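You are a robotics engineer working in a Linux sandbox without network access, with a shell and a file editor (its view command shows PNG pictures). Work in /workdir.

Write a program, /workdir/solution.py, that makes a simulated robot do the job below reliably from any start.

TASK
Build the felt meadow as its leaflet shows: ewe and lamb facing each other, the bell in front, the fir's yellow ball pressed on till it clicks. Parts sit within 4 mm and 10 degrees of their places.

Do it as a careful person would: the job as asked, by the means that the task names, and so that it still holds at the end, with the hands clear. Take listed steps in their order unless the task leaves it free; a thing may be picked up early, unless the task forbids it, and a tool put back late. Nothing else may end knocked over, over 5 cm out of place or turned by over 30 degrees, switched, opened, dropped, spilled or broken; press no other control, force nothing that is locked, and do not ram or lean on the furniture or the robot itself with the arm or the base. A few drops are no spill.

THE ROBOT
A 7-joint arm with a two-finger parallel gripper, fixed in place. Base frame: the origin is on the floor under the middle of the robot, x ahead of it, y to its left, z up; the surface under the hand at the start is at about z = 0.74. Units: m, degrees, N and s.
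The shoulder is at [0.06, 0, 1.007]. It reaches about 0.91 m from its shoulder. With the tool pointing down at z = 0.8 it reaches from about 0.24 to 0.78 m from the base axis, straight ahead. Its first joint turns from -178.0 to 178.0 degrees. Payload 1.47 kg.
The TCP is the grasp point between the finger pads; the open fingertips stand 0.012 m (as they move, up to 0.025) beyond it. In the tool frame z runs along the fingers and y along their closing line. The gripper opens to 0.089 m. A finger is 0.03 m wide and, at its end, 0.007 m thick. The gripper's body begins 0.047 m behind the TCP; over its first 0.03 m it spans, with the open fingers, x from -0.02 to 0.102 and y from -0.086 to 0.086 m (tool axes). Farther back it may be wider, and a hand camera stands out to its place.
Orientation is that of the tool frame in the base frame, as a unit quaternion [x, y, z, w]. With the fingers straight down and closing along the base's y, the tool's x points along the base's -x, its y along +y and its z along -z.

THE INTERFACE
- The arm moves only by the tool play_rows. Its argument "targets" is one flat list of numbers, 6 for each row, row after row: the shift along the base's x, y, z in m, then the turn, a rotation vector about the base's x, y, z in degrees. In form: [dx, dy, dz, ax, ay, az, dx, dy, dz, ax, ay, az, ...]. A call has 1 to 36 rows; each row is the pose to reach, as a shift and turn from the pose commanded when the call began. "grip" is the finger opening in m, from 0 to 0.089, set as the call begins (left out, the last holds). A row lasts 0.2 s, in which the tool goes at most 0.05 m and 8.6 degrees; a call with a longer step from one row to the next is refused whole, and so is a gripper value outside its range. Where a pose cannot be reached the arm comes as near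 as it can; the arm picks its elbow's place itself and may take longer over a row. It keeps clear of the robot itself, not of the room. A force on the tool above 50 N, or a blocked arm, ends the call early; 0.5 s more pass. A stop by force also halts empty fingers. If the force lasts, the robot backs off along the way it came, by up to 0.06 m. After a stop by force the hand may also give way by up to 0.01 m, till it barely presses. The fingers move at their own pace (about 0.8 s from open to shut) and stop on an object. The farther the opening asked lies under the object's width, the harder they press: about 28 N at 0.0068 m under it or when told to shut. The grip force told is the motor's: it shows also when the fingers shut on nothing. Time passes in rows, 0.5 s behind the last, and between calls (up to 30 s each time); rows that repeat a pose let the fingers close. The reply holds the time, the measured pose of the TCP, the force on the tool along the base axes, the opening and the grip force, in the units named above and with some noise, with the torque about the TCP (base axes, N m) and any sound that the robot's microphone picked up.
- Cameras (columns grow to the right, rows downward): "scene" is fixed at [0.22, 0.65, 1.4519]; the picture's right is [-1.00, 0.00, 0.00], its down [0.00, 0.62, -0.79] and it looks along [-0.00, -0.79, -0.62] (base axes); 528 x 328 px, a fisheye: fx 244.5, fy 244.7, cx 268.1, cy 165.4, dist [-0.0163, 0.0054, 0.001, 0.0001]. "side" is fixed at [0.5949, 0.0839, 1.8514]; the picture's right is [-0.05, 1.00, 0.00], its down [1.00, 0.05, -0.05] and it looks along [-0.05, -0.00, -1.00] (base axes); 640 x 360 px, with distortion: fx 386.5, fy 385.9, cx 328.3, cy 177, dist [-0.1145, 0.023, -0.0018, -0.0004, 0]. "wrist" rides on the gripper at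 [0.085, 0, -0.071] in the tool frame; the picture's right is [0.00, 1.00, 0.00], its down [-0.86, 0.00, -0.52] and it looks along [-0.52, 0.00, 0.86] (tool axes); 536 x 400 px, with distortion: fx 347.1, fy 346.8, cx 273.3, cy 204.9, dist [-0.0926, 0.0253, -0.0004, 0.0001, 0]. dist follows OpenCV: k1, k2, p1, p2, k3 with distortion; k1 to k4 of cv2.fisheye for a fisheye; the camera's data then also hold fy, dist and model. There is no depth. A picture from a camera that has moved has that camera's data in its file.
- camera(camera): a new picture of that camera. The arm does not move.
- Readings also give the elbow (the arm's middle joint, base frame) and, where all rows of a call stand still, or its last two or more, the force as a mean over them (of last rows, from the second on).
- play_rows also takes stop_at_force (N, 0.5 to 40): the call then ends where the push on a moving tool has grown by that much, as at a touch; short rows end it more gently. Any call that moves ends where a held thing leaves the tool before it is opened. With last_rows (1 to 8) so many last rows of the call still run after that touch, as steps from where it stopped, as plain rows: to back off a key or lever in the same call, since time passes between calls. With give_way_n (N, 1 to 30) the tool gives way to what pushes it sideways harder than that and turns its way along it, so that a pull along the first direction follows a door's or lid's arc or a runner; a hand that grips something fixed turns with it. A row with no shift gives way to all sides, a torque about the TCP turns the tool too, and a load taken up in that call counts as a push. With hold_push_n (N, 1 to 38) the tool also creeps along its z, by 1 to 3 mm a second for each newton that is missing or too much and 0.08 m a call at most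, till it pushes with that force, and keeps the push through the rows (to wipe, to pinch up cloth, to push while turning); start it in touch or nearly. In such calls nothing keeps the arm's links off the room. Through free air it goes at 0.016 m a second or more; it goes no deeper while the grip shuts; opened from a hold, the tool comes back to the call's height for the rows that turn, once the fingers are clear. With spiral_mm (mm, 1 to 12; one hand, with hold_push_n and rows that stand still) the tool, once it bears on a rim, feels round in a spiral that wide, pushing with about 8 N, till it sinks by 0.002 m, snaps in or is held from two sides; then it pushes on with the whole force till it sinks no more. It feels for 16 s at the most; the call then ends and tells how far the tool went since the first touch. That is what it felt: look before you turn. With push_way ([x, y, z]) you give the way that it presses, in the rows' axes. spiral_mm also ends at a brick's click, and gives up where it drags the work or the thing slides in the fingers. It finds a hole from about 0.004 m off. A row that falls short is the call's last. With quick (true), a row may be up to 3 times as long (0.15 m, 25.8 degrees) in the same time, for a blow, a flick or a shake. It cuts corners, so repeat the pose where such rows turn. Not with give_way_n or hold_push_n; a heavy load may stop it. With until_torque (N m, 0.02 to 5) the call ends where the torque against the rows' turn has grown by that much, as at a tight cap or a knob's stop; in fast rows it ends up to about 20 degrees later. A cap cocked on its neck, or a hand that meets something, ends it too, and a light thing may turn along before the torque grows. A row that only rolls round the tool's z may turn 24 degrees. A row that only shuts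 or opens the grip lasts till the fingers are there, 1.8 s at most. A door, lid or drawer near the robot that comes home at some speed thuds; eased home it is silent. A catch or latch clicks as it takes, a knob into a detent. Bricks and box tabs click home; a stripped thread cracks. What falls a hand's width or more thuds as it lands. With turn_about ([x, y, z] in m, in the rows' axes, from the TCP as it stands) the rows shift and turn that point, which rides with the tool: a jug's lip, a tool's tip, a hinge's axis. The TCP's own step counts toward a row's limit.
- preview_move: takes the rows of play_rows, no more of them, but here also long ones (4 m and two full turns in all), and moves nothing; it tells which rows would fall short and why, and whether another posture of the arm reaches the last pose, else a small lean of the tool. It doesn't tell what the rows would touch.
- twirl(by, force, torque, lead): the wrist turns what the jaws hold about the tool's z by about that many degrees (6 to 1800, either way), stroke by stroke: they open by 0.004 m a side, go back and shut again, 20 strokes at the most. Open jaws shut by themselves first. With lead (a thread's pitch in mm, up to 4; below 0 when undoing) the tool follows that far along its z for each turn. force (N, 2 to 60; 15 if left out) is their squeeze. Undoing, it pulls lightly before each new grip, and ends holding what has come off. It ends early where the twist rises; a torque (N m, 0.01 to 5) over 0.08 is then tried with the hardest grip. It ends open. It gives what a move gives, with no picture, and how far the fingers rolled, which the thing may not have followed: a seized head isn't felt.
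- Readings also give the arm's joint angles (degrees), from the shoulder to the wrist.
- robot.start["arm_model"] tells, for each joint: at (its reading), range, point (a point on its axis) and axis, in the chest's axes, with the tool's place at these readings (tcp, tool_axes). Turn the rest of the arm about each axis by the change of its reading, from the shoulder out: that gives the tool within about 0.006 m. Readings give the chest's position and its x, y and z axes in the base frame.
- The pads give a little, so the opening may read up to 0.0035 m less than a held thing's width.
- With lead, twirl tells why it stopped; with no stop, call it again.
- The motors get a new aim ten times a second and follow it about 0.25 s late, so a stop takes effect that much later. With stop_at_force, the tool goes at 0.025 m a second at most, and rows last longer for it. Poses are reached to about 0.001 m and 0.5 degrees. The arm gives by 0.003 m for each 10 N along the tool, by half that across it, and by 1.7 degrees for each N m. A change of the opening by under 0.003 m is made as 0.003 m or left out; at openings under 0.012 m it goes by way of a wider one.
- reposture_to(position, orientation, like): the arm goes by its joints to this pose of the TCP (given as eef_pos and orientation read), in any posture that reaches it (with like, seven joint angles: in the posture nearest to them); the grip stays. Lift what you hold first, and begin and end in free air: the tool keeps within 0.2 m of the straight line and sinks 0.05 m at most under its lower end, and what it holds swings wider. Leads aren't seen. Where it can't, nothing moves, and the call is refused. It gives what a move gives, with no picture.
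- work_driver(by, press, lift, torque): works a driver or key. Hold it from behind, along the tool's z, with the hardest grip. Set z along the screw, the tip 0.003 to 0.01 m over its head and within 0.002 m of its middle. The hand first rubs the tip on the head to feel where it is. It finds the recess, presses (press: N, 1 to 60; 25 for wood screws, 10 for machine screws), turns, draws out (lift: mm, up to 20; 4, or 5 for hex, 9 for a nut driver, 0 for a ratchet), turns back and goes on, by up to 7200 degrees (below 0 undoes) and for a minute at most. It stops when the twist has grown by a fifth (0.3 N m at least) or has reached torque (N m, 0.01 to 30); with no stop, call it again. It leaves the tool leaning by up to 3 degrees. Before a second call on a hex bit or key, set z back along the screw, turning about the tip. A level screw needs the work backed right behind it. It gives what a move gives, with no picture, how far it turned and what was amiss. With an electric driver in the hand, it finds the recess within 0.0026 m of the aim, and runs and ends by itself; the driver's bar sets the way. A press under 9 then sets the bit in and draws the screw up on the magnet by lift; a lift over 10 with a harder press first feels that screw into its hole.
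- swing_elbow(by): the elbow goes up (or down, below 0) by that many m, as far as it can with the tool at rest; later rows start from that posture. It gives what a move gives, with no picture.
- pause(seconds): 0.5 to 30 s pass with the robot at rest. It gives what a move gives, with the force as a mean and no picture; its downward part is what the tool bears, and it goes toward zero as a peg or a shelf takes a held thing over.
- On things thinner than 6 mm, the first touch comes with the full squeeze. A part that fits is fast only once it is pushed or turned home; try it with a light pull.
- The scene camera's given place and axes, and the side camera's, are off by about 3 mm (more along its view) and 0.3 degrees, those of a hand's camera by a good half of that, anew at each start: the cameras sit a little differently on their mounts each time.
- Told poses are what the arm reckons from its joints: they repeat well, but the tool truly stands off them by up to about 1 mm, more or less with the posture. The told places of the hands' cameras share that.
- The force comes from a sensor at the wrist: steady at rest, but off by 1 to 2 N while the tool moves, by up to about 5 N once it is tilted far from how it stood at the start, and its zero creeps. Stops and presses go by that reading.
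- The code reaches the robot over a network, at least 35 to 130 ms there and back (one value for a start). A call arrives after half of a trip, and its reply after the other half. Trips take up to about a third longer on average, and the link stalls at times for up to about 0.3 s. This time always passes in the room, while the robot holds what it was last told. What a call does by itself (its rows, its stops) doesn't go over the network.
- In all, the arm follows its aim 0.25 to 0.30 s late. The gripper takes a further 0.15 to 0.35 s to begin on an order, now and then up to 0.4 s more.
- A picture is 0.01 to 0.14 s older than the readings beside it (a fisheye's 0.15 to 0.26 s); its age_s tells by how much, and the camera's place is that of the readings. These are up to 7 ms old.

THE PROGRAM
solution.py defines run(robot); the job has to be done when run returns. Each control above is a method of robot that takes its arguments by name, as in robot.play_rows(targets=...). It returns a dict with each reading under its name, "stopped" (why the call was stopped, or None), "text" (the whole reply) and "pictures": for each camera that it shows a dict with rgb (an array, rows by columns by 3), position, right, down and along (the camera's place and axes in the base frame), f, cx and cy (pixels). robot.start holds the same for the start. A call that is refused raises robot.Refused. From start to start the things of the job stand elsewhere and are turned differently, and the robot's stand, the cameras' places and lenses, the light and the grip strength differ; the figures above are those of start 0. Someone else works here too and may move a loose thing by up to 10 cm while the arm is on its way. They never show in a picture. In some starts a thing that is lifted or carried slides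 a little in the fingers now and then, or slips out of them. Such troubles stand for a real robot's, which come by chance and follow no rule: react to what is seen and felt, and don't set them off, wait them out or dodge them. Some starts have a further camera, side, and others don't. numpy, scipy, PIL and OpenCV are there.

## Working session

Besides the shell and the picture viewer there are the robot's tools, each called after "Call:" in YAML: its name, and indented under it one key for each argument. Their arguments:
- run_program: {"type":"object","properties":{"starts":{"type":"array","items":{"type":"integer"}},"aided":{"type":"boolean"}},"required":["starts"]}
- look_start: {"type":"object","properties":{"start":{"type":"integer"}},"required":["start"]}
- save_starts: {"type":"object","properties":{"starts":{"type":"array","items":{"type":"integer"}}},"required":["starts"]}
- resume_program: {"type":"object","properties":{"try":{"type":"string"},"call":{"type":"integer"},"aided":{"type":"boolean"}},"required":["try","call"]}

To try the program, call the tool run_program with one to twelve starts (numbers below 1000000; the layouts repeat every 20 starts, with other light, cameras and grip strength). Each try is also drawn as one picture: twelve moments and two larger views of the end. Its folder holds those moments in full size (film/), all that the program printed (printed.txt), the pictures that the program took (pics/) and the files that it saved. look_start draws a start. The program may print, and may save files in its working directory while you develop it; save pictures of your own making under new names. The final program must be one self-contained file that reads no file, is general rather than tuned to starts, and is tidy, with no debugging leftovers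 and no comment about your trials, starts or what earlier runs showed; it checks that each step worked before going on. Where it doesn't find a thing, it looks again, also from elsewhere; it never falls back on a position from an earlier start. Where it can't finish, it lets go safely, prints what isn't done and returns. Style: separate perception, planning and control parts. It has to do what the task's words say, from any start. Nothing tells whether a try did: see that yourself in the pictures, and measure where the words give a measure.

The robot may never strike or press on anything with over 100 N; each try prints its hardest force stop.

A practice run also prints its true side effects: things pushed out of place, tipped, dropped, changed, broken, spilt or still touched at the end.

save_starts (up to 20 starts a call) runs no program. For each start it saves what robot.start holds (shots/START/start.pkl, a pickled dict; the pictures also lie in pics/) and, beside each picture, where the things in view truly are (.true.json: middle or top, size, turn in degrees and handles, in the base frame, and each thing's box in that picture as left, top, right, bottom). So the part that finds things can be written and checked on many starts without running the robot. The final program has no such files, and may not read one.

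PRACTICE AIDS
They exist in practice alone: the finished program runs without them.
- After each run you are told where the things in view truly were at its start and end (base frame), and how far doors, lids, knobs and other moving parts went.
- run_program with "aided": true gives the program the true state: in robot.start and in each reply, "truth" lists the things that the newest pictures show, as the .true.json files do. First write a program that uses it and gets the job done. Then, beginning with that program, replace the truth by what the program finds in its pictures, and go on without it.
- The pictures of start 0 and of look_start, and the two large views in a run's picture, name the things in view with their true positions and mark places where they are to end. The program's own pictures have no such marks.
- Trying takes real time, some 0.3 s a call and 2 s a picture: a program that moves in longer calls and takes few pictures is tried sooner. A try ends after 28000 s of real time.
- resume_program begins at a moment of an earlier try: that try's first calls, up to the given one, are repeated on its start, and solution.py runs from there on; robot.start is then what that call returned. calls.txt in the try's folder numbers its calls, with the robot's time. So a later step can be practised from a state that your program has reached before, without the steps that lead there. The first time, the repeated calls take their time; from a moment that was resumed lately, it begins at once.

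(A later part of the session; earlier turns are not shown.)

```bash
cd /workdir; ls; wc -l src/*.py dev/*.py; cat src/00_head.py src/10_parts.py
```

```text
data
dev
pics
runs
shots
solution.py
src
start0
tmp
   67 src/00_head.py
  262 src/10_parts.py
  465 src/20_vision.py
   42 src/30_plan.py
   62 dev/armv1.py
   50 dev/base.py
   25 dev/cam.py
   49 dev/ds.py
   69 dev/exp.py
   36 dev/lib.py
   81 dev/shapefit.py
 1208 total
"""Builds the felt meadow: ewe, lamb and fir on the green slab.

Lengths are in mm and angles in degrees; a pose is a 4 x 4 matrix in the robot's base frame.
The file has five sections: the parts, perception, planning, control and the job itself.
"""
from dataclasses import dataclass, field
from itertools import product

import cv2
import numpy as np
from scipy import ndimage
from scipy.spatial import ConvexHull
from scipy.spatial.transform import Rotation

UP = np.array([0.0, 0.0, 1.0])


class Trouble(Exception):
    """A step did not go as planned; the job looks again and goes on from what it sees."""


def pose(at=(0, 0, 0), rot=None):
    out = np.eye(4)
    out[:3, 3] = at
    if rot is not None:
        out[:3, :3] = rot
    return out


def turn(axis, degrees):
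    return Rotation.from_rotvec(np.multiply.outer(np.radians(degrees), axis)).as_matrix()


def carry(by, points):
    """The points, moved by a pose."""
    return np.asarray(points, float) @ by[:3, :3].T + by[:3, 3]


def shifted(start, by):
    return pose(start[:3, 3] + by, start[:3, :3])


def inverse(of):
    return np.linalg.inv(of)


def unit(vector):
    return vector / np.maximum(np.linalg.norm(vector, axis=-1, keepdims=True), 1e-9)


def wrap(degrees):
    return (degrees + 180) % 360 - 180


def heading(vector):
    return np.degrees(np.arctan2(vector[..., 1], vector[..., 0]))


def angle_between(a, b):
    return np.degrees(np.arccos(np.clip((unit(a) * unit(b)).sum(-1), -1, 1)))


def gap(a, b):
    """The distance between two poses' origins."""
    return float(np.linalg.norm(a[:3, 3] - b[:3, 3]))


# ---------------------------------------------------------------------------------------------
# The parts: what they look like, where they may be held and where the leaflet puts them.
# A part's origin is the middle of its underside; z is up and x is the way an animal faces.
# ---------------------------------------------------------------------------------------------

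TABLE_TOP, MAT_TOP, SLAB_HEIGHT = 740.0, 749.0, 23.0
HOLE_DEPTH = 13.0


def oval(size, at, power=(2.0, 2.0), taper=0.0, steps=16):
    """Points on a superellipsoid, cut off flat at z = 0."""
    u, v = np.meshgrid(np.linspace(-np.pi / 2, np.pi / 2, steps // 2 + 1),
                       np.linspace(0, 2 * np.pi, steps, endpoint=False))
    ray = np.stack([np.sin(u), np.cos(u) * np.cos(v), np.cos(u) * np.sin(v)], -1).reshape(-1, 3)
    along, around = power
    girth = (abs(ray[:, 1:]) ** around).sum(1) ** (along / around)
    points = ray * (abs(ray[:, :1]) ** along + girth[:, None]) ** (-1 / along)
    points[:, 1] *= 1 - taper * points[:, 0]
    return np.maximum(points * size + at, [-np.inf, -np.inf, 0])


def lathe(profile, at=(0, 0), steps=32):
    """Points on a round body from its (radius, height) profile."""
    angle = np.linspace(0, 2 * np.pi, steps, endpoint=False)
    return np.vstack([np.c_[at[0] + r * np.cos(angle), at[1] + r * np.sin(angle), np.full(steps, z)]
                      for r, z in profile])


def square(profile, at=(0, 0)):
    """Points on a square post from its (half width, height) profile."""
    return np.array([[at[0] + i * w, at[1] + j * w, z] for w, z in profile for i in (-1, 1) for j in (-1, 1)])


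def box(xs, ys, zs):
    return np.array(list(product(xs, ys, zs)), float)


class Piece:
    """A convex piece of a part. One that faces a way is a flat mark on the part, such as a hole."""

    def __init__(self, points, colours, faces=None, weight=1.0):
        self.colours, self.weight = tuple(colours.split()), weight
        self.faces = None if faces is None else np.array(faces, float)
        if faces is not None:
            points = np.vstack([points, points - 0.1 * self.faces])
        self.hull = ConvexHull(points)
        self.corners = points[self.hull.vertices]
        self.planes = np.unique(self.hull.equations.round(6), axis=0)
        self.middle = (points.min(0) + points.max(0)) / 2
        self.radius = np.linalg.norm(points - self.middle, axis=1).max()

    def entry(self, start, way, grown=0.0):
        """How far along its way each ray enters the piece; infinite where it misses."""
        start, way = np.broadcast_arrays(start, way)
        out = np.full(len(way), np.inf)
        near = np.linalg.norm(np.cross(self.middle - start, way), axis=1) < self.radius + 2 * grown
        slope = way[near] @ self.planes[:, :3].T + 1e-12
        reach = (grown - self.planes[:, 3] - start[near] @ self.planes[:, :3].T) / slope
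        first, last = np.where(slope < 0, reach, -np.inf).max(1), np.where(slope > 0, reach, np.inf).min(1)
        out[near] = np.where(first < last, first, np.inf)
        return out

    def covers(self, points):
        return (points @ self.planes[:, :3].T + self.planes[:, 3]).max(1) < (0.0 if self.faces is None else 0.5)

    def dots(self, count):
        """Points spread over the surface, their normals, and the area that each stands for."""
        triangles = self.hull.points[self.hull.simplices]
        areas = np.linalg.norm(np.cross(*(triangles[:, 1:] - triangles[:, :1]).transpose(1, 0, 2)), axis=1) / 2
        order = np.lexsort((heading(triangles.mean(1)), (triangles.mean(1)[:, 2] / 3).round()))
        chosen = order[np.searchsorted(np.cumsum(areas[order]), (np.arange(count) + 0.5) / count * areas.sum())]
        mix = np.random.default_rng(0).dirichlet([1, 1, 1], count)
        return (np.einsum("nk,nkd->nd", mix, triangles[chosen]), self.hull.equations[chosen, :3],
                np.full(count, areas.sum() / count))


@dataclass(eq=False)
class Hold:
    """A way to grip a part: where the pads meet it and how wide it is there."""
    at: tuple
    width: float
    bites: tuple                # how far the fingertips may reach past that place, best first
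    ways: tuple = ()            # headings of the closing line in the part; any, if none is given
    squeeze: float = None       # soft parts are held at this much under their width, others firmly


@dataclass(eq=False)
class Part:
    name: str
    pieces: list
    holds: list = field(default_factory=list)
    round: bool = False
    reversible: bool = False    # the same when turned over
    paint: object = None        # gives the colours of a point on the first piece, where they vary

    def __post_init__(self):
        self.corners = np.vstack([piece.corners for piece in self.pieces])
        self.middle = self.pieces[0].middle
        self.radius = np.linalg.norm(self.corners - self.middle, axis=1).max()
        self.height = self.corners[:, 2].max()
        self.colours = self.pieces[0].colours
        dots, self.palette = [], []
        for piece in self.pieces:
            points, normals, areas = piece.dots(360 if piece is self.pieces[0] else 50)
            bare = np.ones(len(points), bool) if piece.faces is None else normals @ piece.faces > 0.9
            for other in self.pieces:
                if other is not piece and piece.faces is None:
                    bare &= ~other.covers(points)
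            for point, normal, area in zip(points[bare], normals[bare], areas[bare]):
                painted = self.paint and piece is self.pieces[0]
                colours = tuple(self.paint(point).split()) if painted else piece.colours
                if colours not in self.palette:
                    self.palette.append(colours)
                dots.append([*point, *normal, area * piece.weight, self.palette.index(colours)])
        dots = np.array(dots, np.float32)
        self.dots, self.normals, self.areas, self.shades = dots[:, :3], dots[:, 3:6], dots[:, 6], dots[:, 7].astype(int)


def four(half_x, half_y, at=(0, 0)):
    return [(at[0] + i * half_x, at[1] + j * half_y) for i in (-1, 1) for j in (-1, 1)]


def hole(radius, z, at=(0, 0), faces=1, weight=2.0):
    return Piece(lathe([(radius, z)], at, 24), "shade dark", (0, 0, faces), weight)


def socket(z, at=(0, 0), faces=1):
    return Piece(square([(4.1, z)], at), "shade dark brown wood", (0, 0, faces), 2.0)


def leg(name, colour, radius, length, width, bite):
    profile = [(radius - 1.8, 0), (radius, 1.8), (radius, length - 1.8), (radius - 1.8, length)]
    return Part(name, [Piece(lathe(profile, steps=20), colour)],
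                [Hold((0, 0, length - 7), width, (bite, 7, 4))], round=True, reversible=True)


def neck(x, seat, top, half):
    return Piece(square([(half, seat), (half, top - 0.8), (half - 0.8, top)], (x, 0)), "wood", weight=4.0)


def head(name, size, power, taper, level, ear, eye, colour, curls, width):
    pieces = [Piece(oval(size, (0, 0, level), power, taper, 28), f"{colour} {curls}"), socket(0, (-8.8, 0), -1)]
    for side in (-1, 1):
        pieces.append(Piece(oval((4.6, 8.5, 2.5), np.multiply(ear, (1, side, 1))), colour, weight=1.5))
        pieces.append(Piece(oval((1.6, 1.6, 1.6), np.multiply(eye, (1, side, 1)), steps=10), "white", weight=3.0))

    def paint(point):
        if point[2] > 1.75 * level and -14 < point[0] < -4:
            return curls
        return f"{colour} {curls}" if point[2] > 1.4 * level and point[0] < 4 else colour

    cheeks = Hold((-1, 0, level), width, (9, 5), (90, -90))
    ends = Hold((0, 0, level), 2 * size[0], (8, 5), (0, 180))
    brow = Hold((3, 0, level + 2), width - 0.7, (7, 4), (90, -90))
    ears = Hold((ear[0], 0, ear[2]), 2 * (ear[1] + 8.7), (7,), (90, -90))
    return Part(name, pieces, [cheeks, ends, brow, ears], paint=paint)


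def tier(name, rim, top, width):
    profile = [(rim - 1.2, 0), (rim, 1.5), (rim - 0.4, 7), (top, 20)]
    return Part(name, [Piece(lathe(profile, steps=40), "fir"), hole(4.3, 20), hole(4.3, 0, faces=-1)],
                [Hold((0, 0, 5.5), width, (4, 2.5))], round=True)


def ball(name, colour, radius, level, bore):
    return Part(name, [Piece(oval((radius,) * 3, (0, 0, level), steps=28), colour), hole(bore, 0, faces=-1, weight=3.0)],
                [Hold((0, 0, level), 2 * radius, (level - 1.5, 3), squeeze=3.2)], round=True)


EWE_AT, LAMB_AT, FIR_AT = (-90, 20), (35, -40), (112, 35)
EWE_HOLES, LAMB_HOLES = four(23, 13.5, EWE_AT), four(17.48, 10.26, LAMB_AT)
SLAB_HOLES = np.array(EWE_HOLES + LAMB_HOLES + [FIR_AT])
SLAB = Part("slab", [Piece(np.vstack([lathe([(22, 22.5), (22, SLAB_HEIGHT)], at, 16) for at in four(135, 55)]), "grass", weight=0.3),
                     Piece(np.vstack([lathe([(25, 0), (25, 22)], at, 16) for at in four(135, 55)]), "grass wood brown", weight=0)]
            + [hole(radius, SLAB_HEIGHT, at) for radius, at in zip([5.5] * 4 + [4.6] * 4 + [5.0], SLAB_HOLES)])
BLACK_LEG = leg("black leg", "dark", 5.25, 52, 10.8, 11)
BROWN_LEG = leg("brown leg", "brown", 4.4, 42, 9.2, 8)
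EWE = Part("ewe's body",
           [Piece(oval((46.4, 28, 27.1), (0, 0, 25.4), (3.18, 3.17), steps=32), "white"), neck(27, 52.6, 71.5, 3.76),
            Piece(lathe([(2.55, 49.3), (2.55, 58.1), (1.8, 58.9)], (-34.2, 0), 12), "wood", weight=4.0),
            Piece(lathe([(10.1, 43), (10.1, 52.6)], (27, 0), 16), "white")]
           + [hole(5.8, 0, at, -1) for at in four(23, 13.5)],
           [Hold((0, 0, 25.4), 52.4, (13, 8), (90, -90))])
LAMB = Part("lamb's body",
            [Piece(oval((35.7, 21.3, 20.3), (0, 0, 19.7), (3.04, 3.31), steps=32), "beige"), neck(20.5, 39.9, 51.7, 3.6),
             Piece(oval((5.5, 4.5, 7.8), (-35.5, 0, 26.6)), "beige", weight=2.0),
             Piece(lathe([(10.6, 31), (10.6, 39.9)], (20.5, 0), 16), "beige")]
            + [hole(4.9, 0, at, -1) for at in four(17.48, 10.26)],
            [Hold((0, 0, 19.7), 40.0, (11, 7), (90, -90))])
EWE_HEAD = head("ewe's head", (21.9, 13.0, 14.9), (2.53, 2.64), 0.11, 13.2, (-12, 18.5, 19.4), (6.15, 11.0, 18.7),
                "dark", "white", 26.8)
LAMB_HEAD = head("lamb's head", (19.0, 11.4, 13.65), (2.49, 2.45), 0.12, 11.8, (-12, 16.6, 17), (6, 9.9, 17),
                 "brown", "beige", 22.8)
COLLAR = Part("collar", [Piece(lathe([(12.6, 0), (13.8, 1.4), (13.8, 6.6), (12.6, 8)]), "red"), socket(8), socket(0, faces=-1),
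                         Piece(oval((3.3, 3.3, 3.3), (17.7, 0, 4)), "yellow cloth wood", weight=4.0)],
              [Hold((0, 0, 5), 24.0, (4.5, 3), (90, -90, 70, -70, 110, -110))], reversible=True)
POMPOM = ball("tail pompom", "white", 9.0, 5.8, 3.0)
BALL = ball("yellow ball", "yellow cloth", 11.0, 7.3, 4.2)
TIERS = [tier("largest tier", 29, 14.8, 57.2), tier("large tier", 24.5, 13.1, 48.4),
         tier("small tier", 20, 11.1, 38.8), tier("smallest tier", 15.5, 8.9, 30.4)]
TRUNK = Part("trunk", [Piece(lathe([(2.4, 0), (4.04, 1.65), (4.04, 125.35), (2.4, 127)], steps=16), "wood"),
                       Piece(lathe([(8.7, 14.4), (8.7, 34.6)], steps=20), "brown")],
             [Hold((0, 0, 105), 8.0, (18, 8, 4))], round=True)

# The purple board on which the kit is laid out, with its racks for the legs and two stands.
BOARD = Part("board", [Piece(box((-360, 360), (-170, 170), (0, 9)), "mat"),
                       Piece(box((-175, -15), (-124, -96), (9, 23)), "wood"),
                       Piece(box((15, 175), (-124, -96), (9, 23)), "wood"),
                       Piece(box((216, 244), (-54, -26), (9, 26)), "wood")])
STANDS = {BLACK_LEG: [pose((x, -110, 13)) for x in (-161, -117, -73, -29)],
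          BROWN_LEG: [pose((x, -110, 13)) for x in (29, 73, 117, 161)],
          TRUNK: [pose((230, -40, 13))],
          COLLAR: [pose((-220, 26, 16), turn(UP, 10))]}


@dataclass(eq=False)
class Seat:
    """A place that the leaflet gives to a part."""
    part: Part
    base: Part
    at: np.ndarray              # the part's pose on its base
    depth: float                # how far it sinks after it first meets the base
    enough: float               # how far in it must be before it may be let go
    mouth: tuple = (0, 0, 0)    # the point of the part that meets the base


SEATS = [
    *(Seat(BLACK_LEG, SLAB, pose((*at, SLAB_HEIGHT - HOLE_DEPTH)), HOLE_DEPTH, 6) for at in EWE_HOLES),
    *(Seat(BROWN_LEG, SLAB, pose((*at, SLAB_HEIGHT - HOLE_DEPTH)), HOLE_DEPTH, 6) for at in LAMB_HOLES),
    Seat(EWE, SLAB, pose((*EWE_AT, 53)), 9, 6),
    Seat(LAMB, SLAB, pose((*LAMB_AT, 43), turn(UP, 180)), 9, 6),
    Seat(POMPOM, EWE, pose((-34.2, 0, 49.3)), 9.6, 6),
    Seat(COLLAR, EWE, pose((27, 0, 52.6)), 18.9, 10),
    Seat(EWE_HEAD, EWE, pose((35.8, 0, 60.6)), 10.9, 7, (-8.8, 0, 0)),
    Seat(LAMB_HEAD, LAMB, pose((29.3, 0, 39.9)), 11.8, 7, (-8.8, 0, 0)),
    Seat(TRUNK, SLAB, pose((*FIR_AT, SLAB_HEIGHT - HOLE_DEPTH)), HOLE_DEPTH, 9),
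    *(Seat(part, TRUNK, pose((0, 0, z)), 127 - z, 22) for part, z in zip(TIERS, (36.5, 56.5, 76.5, 96.5))),
    Seat(BALL, TRUNK, pose((0, 0, 117)), 10, 3),
]

# The hand, in the tool frame.
CAMERA_AT = np.array([85.0, 0.0, -71.0])
CAMERA_DIP = 58.85
WIDEST = 88.0
PAD = 15.5                      # half the width of a finger


def fingertip(opening):
    """How far the fingertips stand beyond the TCP; they swing forward as they close."""
    return np.sqrt(55.0 ** 2 - (opening / 2 - 8.935) ** 2) - 30.04


def fingers(opening):
    """The corner points of each finger's end, its root and its link to the palm."""
    y, z = opening / 2, fingertip(opening)
    end = np.vstack([box((-12, 12), (y, y + 7), (z,)), box((-PAD, PAD), (y, y + 7.5), (z - 2,)),
                     box((-PAD, PAD), (y, y + 15), (z - 38,))])
    root = np.vstack([box((-PAD, PAD), (y, y + 15), (z - 38,)), box((-17, 17), (y + 4, y + 29), (z - 58,))])
    link = np.vstack([box((-19, 19), (y + 4, y + 33), (z - 58, z - 66)), box((-19, 19), (14, 44), (-85,))])
    return [points * (1, side, 1) for side in (-1, 1) for points in (end, root, link)]
```

```bash
cd /workdir; cat src/20_vision.py
```

```text
# ---------------------------------------------------------------------------------------------
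# Perception: the parts' shapes are fitted to pictures of the wrist camera.
# ---------------------------------------------------------------------------------------------

# Mean and spread of (log brightness, warmth, violet), measured from the board's own colour.
COLOURS = {
    "mat": ((-0.05, 0.00, 0.00), (0.35, 0.07, 0.035)),
    "grass": ((-0.07, 0.43, -0.65), (0.30, 0.08, 0.050)),
    "fir": ((-0.27, 0.02, -0.49), (0.26, 0.08, 0.085)),
    "wood": ((0.12, 0.66, -0.25), (0.36, 0.07, 0.022)),
    "beige": ((0.10, 0.48, -0.23), (0.30, 0.05, 0.018)),
    "brown": ((-0.38, 0.67, -0.15), (0.30, 0.09, 0.028)),
    "white": ((0.42, 0.19, -0.19), (0.26, 0.07, 0.022)),
    "dark": ((-0.65, 0.17, -0.18), (0.32, 0.07, 0.028)),
    "red": ((-0.25, 1.08, 0.33), (0.30, 0.16, 0.110)),
    "yellow": ((0.03, 1.12, -0.52), (0.30, 0.22, 0.075)),
    "cloth": ((-0.15, 1.10, -0.39), (0.42, 0.14, 0.045)),
    "shade": ((-1.35, 0.40, -0.35), (0.35, 0.40, 0.220)),
}
ODD_COLOUR = 0.15               # the likelihood of a colour that is none of these


def tones(rgb):
    logs = np.log(cv2.GaussianBlur(rgb.astype(np.float32), (0, 0), 0.6) + 10)
    red, green, blue = logs.transpose(2, 0, 1)
    return np.dstack([logs.mean(2), red - blue, (red + blue) / 2 - green])


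def board_tone(rgb):
    """The colour of the purple board in this picture, or None if little of it shows."""
    tone = tones(rgb)
    purple = (tone[..., 2] > 0.11) & (tone[..., 1] < 0.3) & (tone[..., 0] > 3.8)
    return np.median(tone[purple], axis=0) if purple.mean() > 0.04 else None


def evenly_lit(tone):
    """The tones without the patches of light and shade that show on the board and the grass."""
    small = tone[::4, ::4]
    board = (abs(small[..., 2]) < 0.06) & (abs(small[..., 1]) < 0.4)
    grass = (abs(small[..., 2] + 0.65) < 0.07) & (small[..., 1] > 0.3) & (small[..., 0] > -0.6)
    known = np.float32(board | grass)
    light = (small - grass[..., None] * np.float32(COLOURS["grass"][0])) * known[..., None] * np.float32([1, 1, 0])
    wide = cv2.GaussianBlur(light, (0, 0), 20) / (cv2.GaussianBlur(known, (0, 0), 20)[..., None] + 0.02)
    local = (cv2.GaussianBlur(light, (0, 0), 6) + 0.05 * wide) / (cv2.GaussianBlur(known, (0, 0), 6)[..., None] + 0.05)
    return tone - cv2.resize(np.maximum(local, wide), tone.shape[1::-1])


@dataclass(eq=False)
class Thing:
    """A part at the pose where it was last seen."""
    part: Part
    pose: np.ndarray

    @property
    def middle(self):
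        return carry(self.pose, self.part.middle)

    @property
    def tilt(self):
        return float(angle_between(self.pose[:3, 2], UP))


class View:
    """A picture with its camera. The mount is the measured error of the camera's place on the hand."""

    def __init__(self, picture, tool, opening, tone, mount):
        axes = Rotation.from_matrix(np.array([picture["right"], picture["down"], picture["along"]]).T)
        self.told = pose(1000 * np.array(picture["position"]), axes.as_matrix())
        self.focal = np.array([picture["f"], picture["fy"]])
        self.centre = np.array([picture["cx"], picture["cy"]])
        self.distortion = np.array(picture["dist"], float)
        self.tones = tones(picture["rgb"]) - np.float32(tone)
        self.size = np.array(self.tones.shape[1::-1])
        layers, likely = cv2.split(evenly_lit(self.tones)), {}
        for name, (means, spreads) in COLOURS.items():
            misfit = 1 + sum(((layer - mean) / spread) ** 2 for layer, mean, spread in zip(layers, means, spreads)) / 6
            likely[name] = cv2.pow(misfit, -5) / float(np.prod(spreads))
        total = sum(likely.values()) + ODD_COLOUR
        self._chances = {name: (value / total * 255).astype(np.uint8) for name, value in likely.items()}
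        self.remount(mount)
        self.clear = ~self.shadow([carry(tool, points) for points in fingers(opening)], 3)

    def remount(self, mount):
        self.pose = self.told @ mount
        self.at = self.pose[:3, 3]

    def chance(self, colours):
        """For each pixel, the chance that it has one of these colours."""
        share = sum(self._chances[name].astype(np.float32) for name in colours) / 255
        return 2 * share / (1 + share)

    def flat(self, points):
        """The points on the camera's unit image plane, and their depths."""
        local = (points - self.at) @ self.pose[:3, :3]
        depth = np.maximum(local[..., 2:], 5.0)
        return local[..., :2] / depth, depth

    def pixels(self, points):
        flat = self.flat(points)[0]
        x, y = flat[..., 0], flat[..., 1]
        k1, k2, p1, p2, k3 = self.distortion
        r2 = np.minimum(x * x + y * y, 1.5)
        bend = 1 + r2 * (k1 + r2 * (k2 + r2 * k3))
        return np.stack([x * bend + 2 * p1 * x * y + p2 * (r2 + 2 * x * x),
                         y * bend + p1 * (r2 + 2 * y * y) + 2 * p2 * x * y], -1) * self.focal + self.centre

    def on_level(self, pixels, z):
        """Where the rays through these pixels meet a level plane."""
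        lens = np.array([[self.focal[0], 0, self.centre[0]], [0, self.focal[1], self.centre[1]], [0, 0, 1]])
        flat = cv2.undistortPoints(np.reshape(pixels, (-1, 1, 2)).astype(float), lens, self.distortion)[:, 0]
        rays = np.c_[flat, np.ones(len(flat))] @ self.pose[:3, :3].T
        return self.at + rays * ((z - self.at[2]) / np.minimum(rays[:, 2], -1e-3))[:, None]

    def shadow(self, shapes, margin):
        """The pixels that these convex point sets cover."""
        mask = np.zeros(self.size[::-1], np.uint8)
        for points in shapes:
            outline = cv2.convexHull(np.clip(self.pixels(points), -5000, 5000).round().astype(np.int32))
            cv2.fillConvexPoly(mask, outline, 1)
        return cv2.dilate(mask, np.ones((2 * margin + 1,) * 2, np.uint8)) > 0

    def read(self, image, pixels):
        """An image's values at these pixels; zero outside it."""
        grid = pixels.reshape(len(pixels), -1, 2).astype(np.float32)
        values = cv2.remap(image, grid[..., 0], grid[..., 1], cv2.INTER_LINEAR)
        return values.reshape(pixels.shape[:-1] + image.shape[2:])

    def shows(self, points, margin=3):
        """Whether the points lie in the picture and not behind the fingers."""
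        pixels = self.pixels(points)
        inside = ((pixels >= margin) & (pixels < self.size - margin)).all(-1)
        column, row = np.clip(pixels, 0, self.size - 1).astype(int).T
        return inside & self.clear[row, column]


def first_hits(eye, points, pieces, place, grown=0.0):
    """For each piece, how far beyond each point the line of sight enters it."""
    back = inverse(place)
    start, local = carry(back, eye), carry(back, points)
    distance = np.linalg.norm(local - start, axis=1)
    return [piece.entry(start, unit(local - start), grown) - distance for piece in pieces]


def in_the_way(view, thing, others):
    """Those of the others that overlap a thing in this view."""
    def cone(of):
        way = of.middle - view.at
        return way, np.degrees(np.arcsin(min(1.0, of.part.radius / np.linalg.norm(way))))

    way, width = cone(thing)
    return [other for other in others if other is not thing
            and angle_between(way, cone(other)[0]) < width + cone(other)[1]]


def unhidden(view, points, others):
    seen = view.shows(points)
    for other in others:
        solids = [piece for piece in other.part.pieces if piece.faces is None]
        for beyond in first_hits(view.at, points, solids, other.pose, 0.6):
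            seen &= beyond > -2.0
    return seen


def outline(view, thing, others):
    """The edges of a thing that this view should show: (piece, points, outward normals in the picture)."""
    pieces = thing.part.pieces
    for piece in pieces:
        corners = carry(thing.pose, piece.corners)
        turned_away = piece.faces is not None and (thing.pose[:3, :3] @ piece.faces) @ unit(view.at - corners[0]) < 0.3
        if turned_away or not piece.weight:
            continue
        flat = view.flat(corners)[0] * view.focal
        ring = cv2.convexHull(flat.astype(np.float32), returnPoints=False)[:, 0]
        sides = flat[np.roll(ring, -1)] - flat[ring]
        lengths = np.linalg.norm(sides, axis=1) + 1e-9
        ends = np.cumsum(lengths)
        marks = np.arange(0.3, ends[-1], max(2.0, ends[-1] / 300))
        side = np.searchsorted(ends, marks)
        share = (1 - (ends[side] - marks) / lengths[side])[:, None]
        points = corners[ring[side]] * (1 - share) + corners[np.roll(ring, -1)[side]] * share
        normals = sides[side][:, ::-1] * (1, -1) / lengths[side, None]
        seen = unhidden(view, points, others)
        solids = [other for other in pieces if other is not piece and other.faces is None and other.weight]
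        for other, beyond in zip(solids, first_hits(view.at, points, solids, thing.pose)):
            seen &= np.isinf(beyond) if other.colours[0] == piece.colours[0] else beyond > -1.0
        if seen.any():
            yield piece, points[seen], normals[seen]


def find_edges(view, chance, points, normals, reach):
    """Along each normal, the offset in pixels of the nearest fitting edge, its strength and its colour step."""
    steps = np.arange(-reach - 3, reach + 3.1, 0.5)
    lines = view.pixels(points)[:, None] + normals[:, None] * steps[:, None]
    across = (normals[:, ::-1] * (1, -1))[:, None]
    tone = sum(view.read(view.tones, lines + k * across) for k in (-1, 0, 1)) * np.array([1.0, 2.1, 2.45]) / 3
    sums = np.cumsum(sum(view.read(chance, lines + k * across) for k in (-1, 0, 1)) / 3, axis=1)
    slope = np.linalg.norm(tone[:, 7:-5] - tone[:, 5:-7], axis=2)
    step = np.clip((sums[:, 5:-7] - sums[:, :-12] - sums[:, 11:-1] + sums[:, 6:-6]) / 5, 0, 1)
    steps = steps[6:-6]
    merit = slope * (0.12 + step) * np.exp(-(steps / reach) ** 2)
    rows, best = np.arange(len(points)), np.clip(merit.argmax(1), 1, len(steps) - 2)
    before, peak, after = (slope[rows, best + k] for k in (-1, 0, 1))
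    nudge = 0.25 * np.clip((before - after) / np.minimum(before - 2 * peak + after, -1e-6), -2, 2)
    return steps[best] + nudge, np.minimum(peak / 0.12, 1) * (0.25 + step[rows, best]), step[rows, best]


def edge_terms(view, thing, others, reach):
    """Points on a thing's outline, how their pixels move with them, their misfits and their weights."""
    terms, chances = [], {}
    for piece, points, normals in outline(view, thing, others):
        if piece.colours not in chances:
            chances[piece.colours] = view.chance(piece.colours)
        offsets, strengths, _ = find_edges(view, chances[piece.colours], points, normals, reach)
        flat, depth = view.flat(points)
        slopes = np.c_[normals, -(normals * flat).sum(1)] @ view.pose[:3, :3].T * view.focal[0] / depth
        weights = piece.weight * strengths / (1 + (offsets / max(0.8, reach / 2.5)) ** 2)
        terms.append(np.c_[points, slopes, offsets, weights])
    terms = np.vstack(terms) if terms else np.zeros((0, 8))
    return terms[:, :3], terms[:, 3:6], terms[:, 6], terms[:, 7] * 0.6


def levers(points, slopes, pivot):
    """How the misfits change with a shift (mm) and a turn (degrees) about the pivot."""
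    return np.c_[slopes, np.radians(np.cross(points - pivot, slopes))]


def nudged(start, step, pivot):
    rot = Rotation.from_rotvec(step[3:6], degrees=True).as_matrix()
    return pose(pivot + step[:3] - rot @ pivot, rot) @ start


def refine(thing, views, others, spread, reaches=(6, 4, 2.5, 2), axes=np.eye(3), pivot=None):
    """The thing moved to fit the edges in the views. The spread tells how far it may be off along and
    about the axes, which pass through a point of the part."""
    pivot = thing.part.middle if pivot is None else pivot
    to_axes = np.kron(np.eye(2), axes.T) / np.array(spread, float)[:, None]
    fitted, moved = Thing(thing.part, thing.pose), np.zeros(6)
    near = [in_the_way(view, thing, others) for view in views]
    for reach in reaches:
        centre = carry(fitted.pose, pivot)
        normal, pull = np.zeros((7, 7)), np.zeros(7)
        normal[:6, :6] = to_axes.T @ to_axes
        normal[6, 6] = 8.0      # blur makes all edges lie a little farther out or in
        pull[:6] = -normal[:6, :6] @ moved
        for view, blockers in zip(views, near):
            points, slopes, offsets, weights = edge_terms(view, fitted, blockers, reach)
            rows = np.c_[levers(points, slopes, centre), np.ones(len(points))]
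            normal += rows.T @ (rows * weights[:, None])
            pull += rows.T @ (offsets * weights)
        step = np.linalg.solve(normal, pull)[:6]
        fitted.pose, moved = nudged(fitted.pose, step, centre), moved + step
    return fitted


@dataclass
class Match:
    seen: float                 # how much of the thing the best view shows
    fill: float                 # how well the colours agree there
    edge: float                 # how much of its outline lies on a fitting edge

    @property
    def score(self):
        return self.fill * self.edge

    @property
    def good(self):
        return self.seen > 0.15 and self.fill > 0.45 and self.edge > 0.4


def match(thing, views, others):
    """How well the views agree with a thing at its pose."""
    part = thing.part
    points, normals = carry(thing.pose, part.dots), part.normals @ thing.pose[:3, :3].T
    seen, fills, edges = 0.0, np.zeros(2), np.zeros(2)
    for view in views:
        blockers = in_the_way(view, thing, others)
        facing = part.areas * np.clip((normals * unit(view.at - points)).sum(1) - 0.2, 0, 1)
        weights = facing * unhidden(view, points, blockers)
        if not weights.any():
            continue
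        solids = [piece for piece in part.pieces if piece.faces is None]
        weights = weights * (np.min(first_hits(view.at, points, solids, thing.pose), axis=0) > -1.5)
        seen = max(seen, weights.sum() / facing.sum())
        pixels, weights = view.pixels(points), weights / np.linalg.norm(view.at - thing.middle) ** 2
        for shade, colours in enumerate(part.palette):
            mine = part.shades == shade
            fills += (view.read(view.chance(colours), pixels[mine]) * weights[mine]).sum(), weights[mine].sum()
        for piece, rim, outward in outline(view, thing, blockers):
            offsets, strengths, _ = find_edges(view, view.chance(piece.colours), rim, outward, 3)
            edges += piece.weight * np.array([(np.minimum(strengths / 0.6, 1) * np.exp(-(offsets / 1.8) ** 2)).sum(), len(rim)])
    return Match(seen, fills[0] / max(fills[1], 1e-12), edges[0] / max(edges[1], 1.0))


def rectangle(views, colour, z):
    """The pose and size of the rectangle round the largest patch of a colour, or None."""
    points = []
    for view in views:
        patch = cv2.morphologyEx(np.uint8((view.chance([colour]) > 0.7) & view.clear), cv2.MORPH_OPEN, np.ones((5, 5)))
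        count, labels, stats, _ = cv2.connectedComponentsWithStats(patch)
        if count > 1 and stats[1:, 4].max() > 3000:
            rows, columns = np.nonzero(labels[::2, ::2] == 1 + stats[1:, 4].argmax())
            points.append(view.on_level(2 * np.c_[columns, rows], z)[:, :2])
    if not points:
        return None
    (x, y), size, angle = cv2.minAreaRect(np.vstack(points).astype(np.float32))
    return pose((x, y, z), turn(UP, angle + (90 if size[1] > size[0] else 0))), sorted(size, reverse=True)


def flat_thing(part, views, others, z):
    """The board or the slab, lying at this height, if the views show its whole length and width."""
    top = part.pieces[0].corners
    found = rectangle(views, part.colours[0], z + top[:, 2].max())
    if found is None or np.abs(np.array(found[1]) - np.ptp(top, axis=0)[:2]).max() > 25:
        return None
    ways = [Thing(part, found[0] @ pose((0, 0, -top[:, 2].max()), turn(UP, yaw))) for yaw in (0, 180)]
    ways = [refine(way, views, others, (8, 8, 0.1, 0.01, 0.01, 3), (8, 5, 3, 2)) for way in ways]
    return max(ways, key=lambda way: match(way, views, others).score)


def calibrate(slab, views):
    """Fits the slab and the camera's mount together to the holes seen from several sides."""
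    mount, moved = np.eye(4), np.zeros(12)
    stiffness = np.diag(1 / np.array([10, 10, 1.0, 0.1, 0.1, 3, 2, 2, 2, 0.2, 0.2, 0.2]) ** 2)
    holes = Thing(Part("holes", SLAB.pieces[-len(SLAB_HOLES):]), slab.pose)
    for reach in (6, 4, 3, 2, 2):
        normal, pull = stiffness.copy(), -stiffness @ moved
        for view in views:
            view.remount(mount)
            points, slopes, offsets, weights = edge_terms(view, holes, [], reach)
            camera = -levers(points, slopes, view.at) @ np.kron(np.eye(2), view.pose[:3, :3])
            rows = np.c_[levers(points, slopes, holes.pose[:3, 3]), camera]
            normal += rows.T @ (rows * weights[:, None])
            pull += rows.T @ (offsets * weights)
        step = np.linalg.solve(normal, pull)
        holes.pose = nudged(holes.pose, step[:6], holes.pose[:3, 3])
        mount, moved = mount @ nudged(np.eye(4), step[6:], np.zeros(3)), moved + step
    return Thing(SLAB, holes.pose), mount


def free_pixels(view, others):
    """The pixels that neither the fingers nor the known small things take up."""
    shapes = [carry(other.pose, piece.corners) for other in others if other.part not in (BOARD, SLAB)
              for piece in other.part.pieces if piece.faces is None]
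    return view.clear & ~view.shadow(shapes, 1)


def blobs(view, part, others, relief):
    """Places where this view shows a patch of about the part's colour and size, with their strengths."""
    girth = np.sqrt(part.areas.sum() / 4) * view.focal[0] / max(view.at[2] - MAT_TOP, 100)
    chance = view.chance(part.colours) * free_pixels(view, others)
    response = cv2.GaussianBlur(chance, (0, 0), girth / 3.5) - cv2.GaussianBlur(chance, (0, 0), girth / 1.2)
    rows, columns = np.nonzero((response > 0.12) & (response == ndimage.maximum_filter(response, int(girth) | 1)))
    if not len(rows):
        return []
    pixels = np.c_[columns, rows]
    rise = min(part.middle[2], part.radius / 2)
    points = view.on_level(pixels, MAT_TOP + rise)
    points = view.at + (points - view.at) * ((view.at[2] - relief.height(points) - rise)
                                             / (view.at[2] - points[:, 2]))[:, None]
    return [(point, strength) for point, strength in zip(points, response[rows, columns]) if relief.on_table(point)]


def stances(part):
    """Orientations to try for a part that may lie any way; the upright ones come first."""
    count = 90 if part.round else 40
    index = np.arange(count)
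    tips, sides = np.degrees(np.arccos(1 - 2 * index / (count - 1))), index * 137.5
    axes = np.c_[np.cos(np.radians(sides)), np.sin(np.radians(sides)), np.zeros(count)]
    tipped = Rotation.from_rotvec(axes * tips[:, None], degrees=True).as_matrix()
    return (tipped[:, None] @ turn(UP, np.arange(0, 360, 360 if part.round else 18))).reshape(-1, 3, 3)


class Search:
    """Scores many poses of a part at once by the colours on which its surface would fall."""

    def __init__(self, part, views, others, relief):
        self.part, self.views, self.relief = part, views, relief
        self.votes = [np.pad([(2 * view.chance(colours) - 1) * free for colours in part.palette], [(0, 0), (1, 1), (1, 1)])
                      for view, free in ((view, free_pixels(view, others)) for view in views)]

    def score(self, rots, middles):
        """The scores, and the middles raised or lowered so that the part rests on what is under it."""
        points = np.float32(self.part.dots - self.part.middle) @ np.float32(rots).transpose(0, 2, 1)
        middles = middles.copy()
        middles[:, 2] = (self.relief.height(points + np.float32(middles)[:, None]) - points[..., 2]).max(1)
        points += middles[:, None]
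        total = 0
        for view, votes in zip(self.views, self.votes):
            facing = np.maximum(np.einsum("hd,hdk->hk", unit(view.at - middles), rots) @ self.part.normals.T, 0)
            column, row = np.moveaxis(np.clip(view.pixels(points) + 1.5, 0, view.size + 1).astype(int), -1, 0)
            total = total + (facing * votes[self.part.shades, row, column]) @ self.part.areas
        return total, middles

    def poses(self, near, count):
        """The best few poses near a point, each turned unlike the others."""
        rng = np.random.default_rng(0)
        rots = stances(self.part)
        scores, middles = self.score(rots, np.tile(near, (len(rots), 1)))
        likeness = lambda a, b: a[:, 2] @ b[:, 2] if self.part.round else (np.trace(a.T @ b) - 1) / 2
        starts = [scores[:1 if self.part.round else 20].argmax()]
        for index in np.argsort(-scores):
            if len(starts) < 2 * count and all(likeness(rots[index], rots[other]) < 0.8 for other in starts):
                starts.append(index)
        found = []
        for index in starts:
            best = scores[index], rots[index], middles[index]
            for width in (1.0, 0.7, 0.5, 0.35, 0.25, 0.15):
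                spins = rng.normal(0, 14 * width, (40, 3)) * ((0, 0, 1) if index == starts[0] else 1)
                tries = Rotation.from_rotvec(spins, degrees=True).as_matrix() @ best[1]
                merits, places = self.score(tries, best[2] + rng.normal(0, (2 + self.part.radius / 8) * width, (40, 3)))
                best = max(best, (merits.max(), tries[merits.argmax()], places[merits.argmax()]), key=lambda b: b[0])
            found.append(best)
        found[1:] = sorted(found[1:], key=lambda b: -b[0])
        return [Thing(self.part, pose(middle - rot @ self.part.middle, rot)) for _, rot, middle in found[:count]]


def turned_over(thing):
    return Thing(thing.part, thing.pose @ pose((0, 0, thing.part.height), turn([1.0, 0, 0], 180)))


def right_way_up(thing):
    return turned_over(thing) if thing.part.reversible and thing.tilt > 90 else thing


def stood_up(thing):
    """The thing turned upright about its middle, the shortest way."""
    axis = unit(np.cross(thing.pose[:3, 2], UP) + (1e-6, 0, 0))
    return Thing(thing.part, nudged(thing.pose, np.r_[0, 0, 0, axis * thing.tilt], thing.middle))


def standing(thing, views, others, relief):
    """The fit of a thing as standing upright on what is under it."""
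    thing = stood_up(thing)
    thing.pose[2, 3] = relief.height(thing.pose[:3, 3])
    return refine(thing, views, others, (5, 5, 0.3, 0.05, 0.05, 0.01 if thing.part.round else 10))


def locate(part, views, near, others, relief, count=4):
    """The pose near a point that fits the views best, and its match; upright, unless they say otherwise."""
    starts = Search(part, views, others, relief).poses(near, count)
    fits = [right_way_up(refine(start, views, others, (5, 5, 2.5, 12, 12, 12), (6, 4, 3, 2.5, 2))) for start in starts]
    rated = [(fit, match(fit, views, others)) for fit in fits]
    best, rating = max(rated, key=lambda pair: pair[1].score * (1.04 if pair[0].tilt < 10 else 1))
    if best.tilt < (30 if part.holds[0].squeeze else 6) and abs(best.pose[2, 3] - relief.height(best.pose[:3, 3])) < 3:
        return standing(best, views[-1:], others, relief), rating
    return best, rating


def find(part, views, others, relief):
    """The best fit of a part anywhere in the views, or None."""
    spots = sorted((spot for view in views for spot in blobs(view, part, others, relief)), key=lambda spot: -spot[1])
    tried, best = [], None
    for point, _ in spots:
        if len(tried) < 5 and all(np.linalg.norm((point - other)[:2]) > part.radius for other in tried):
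            tried.append(point)
            showing = sorted((view for view in views if view.shows(point[None])[0]),
                             key=lambda view: np.linalg.norm(view.at - point))
            found = locate(part, showing[:2], point, others, relief, 3) if showing else None
            if found and found[1].good and (best is None or found[1].score > best[1].score):
                best = found
            if best and best[1].score > 0.7:
                break
    return best
```

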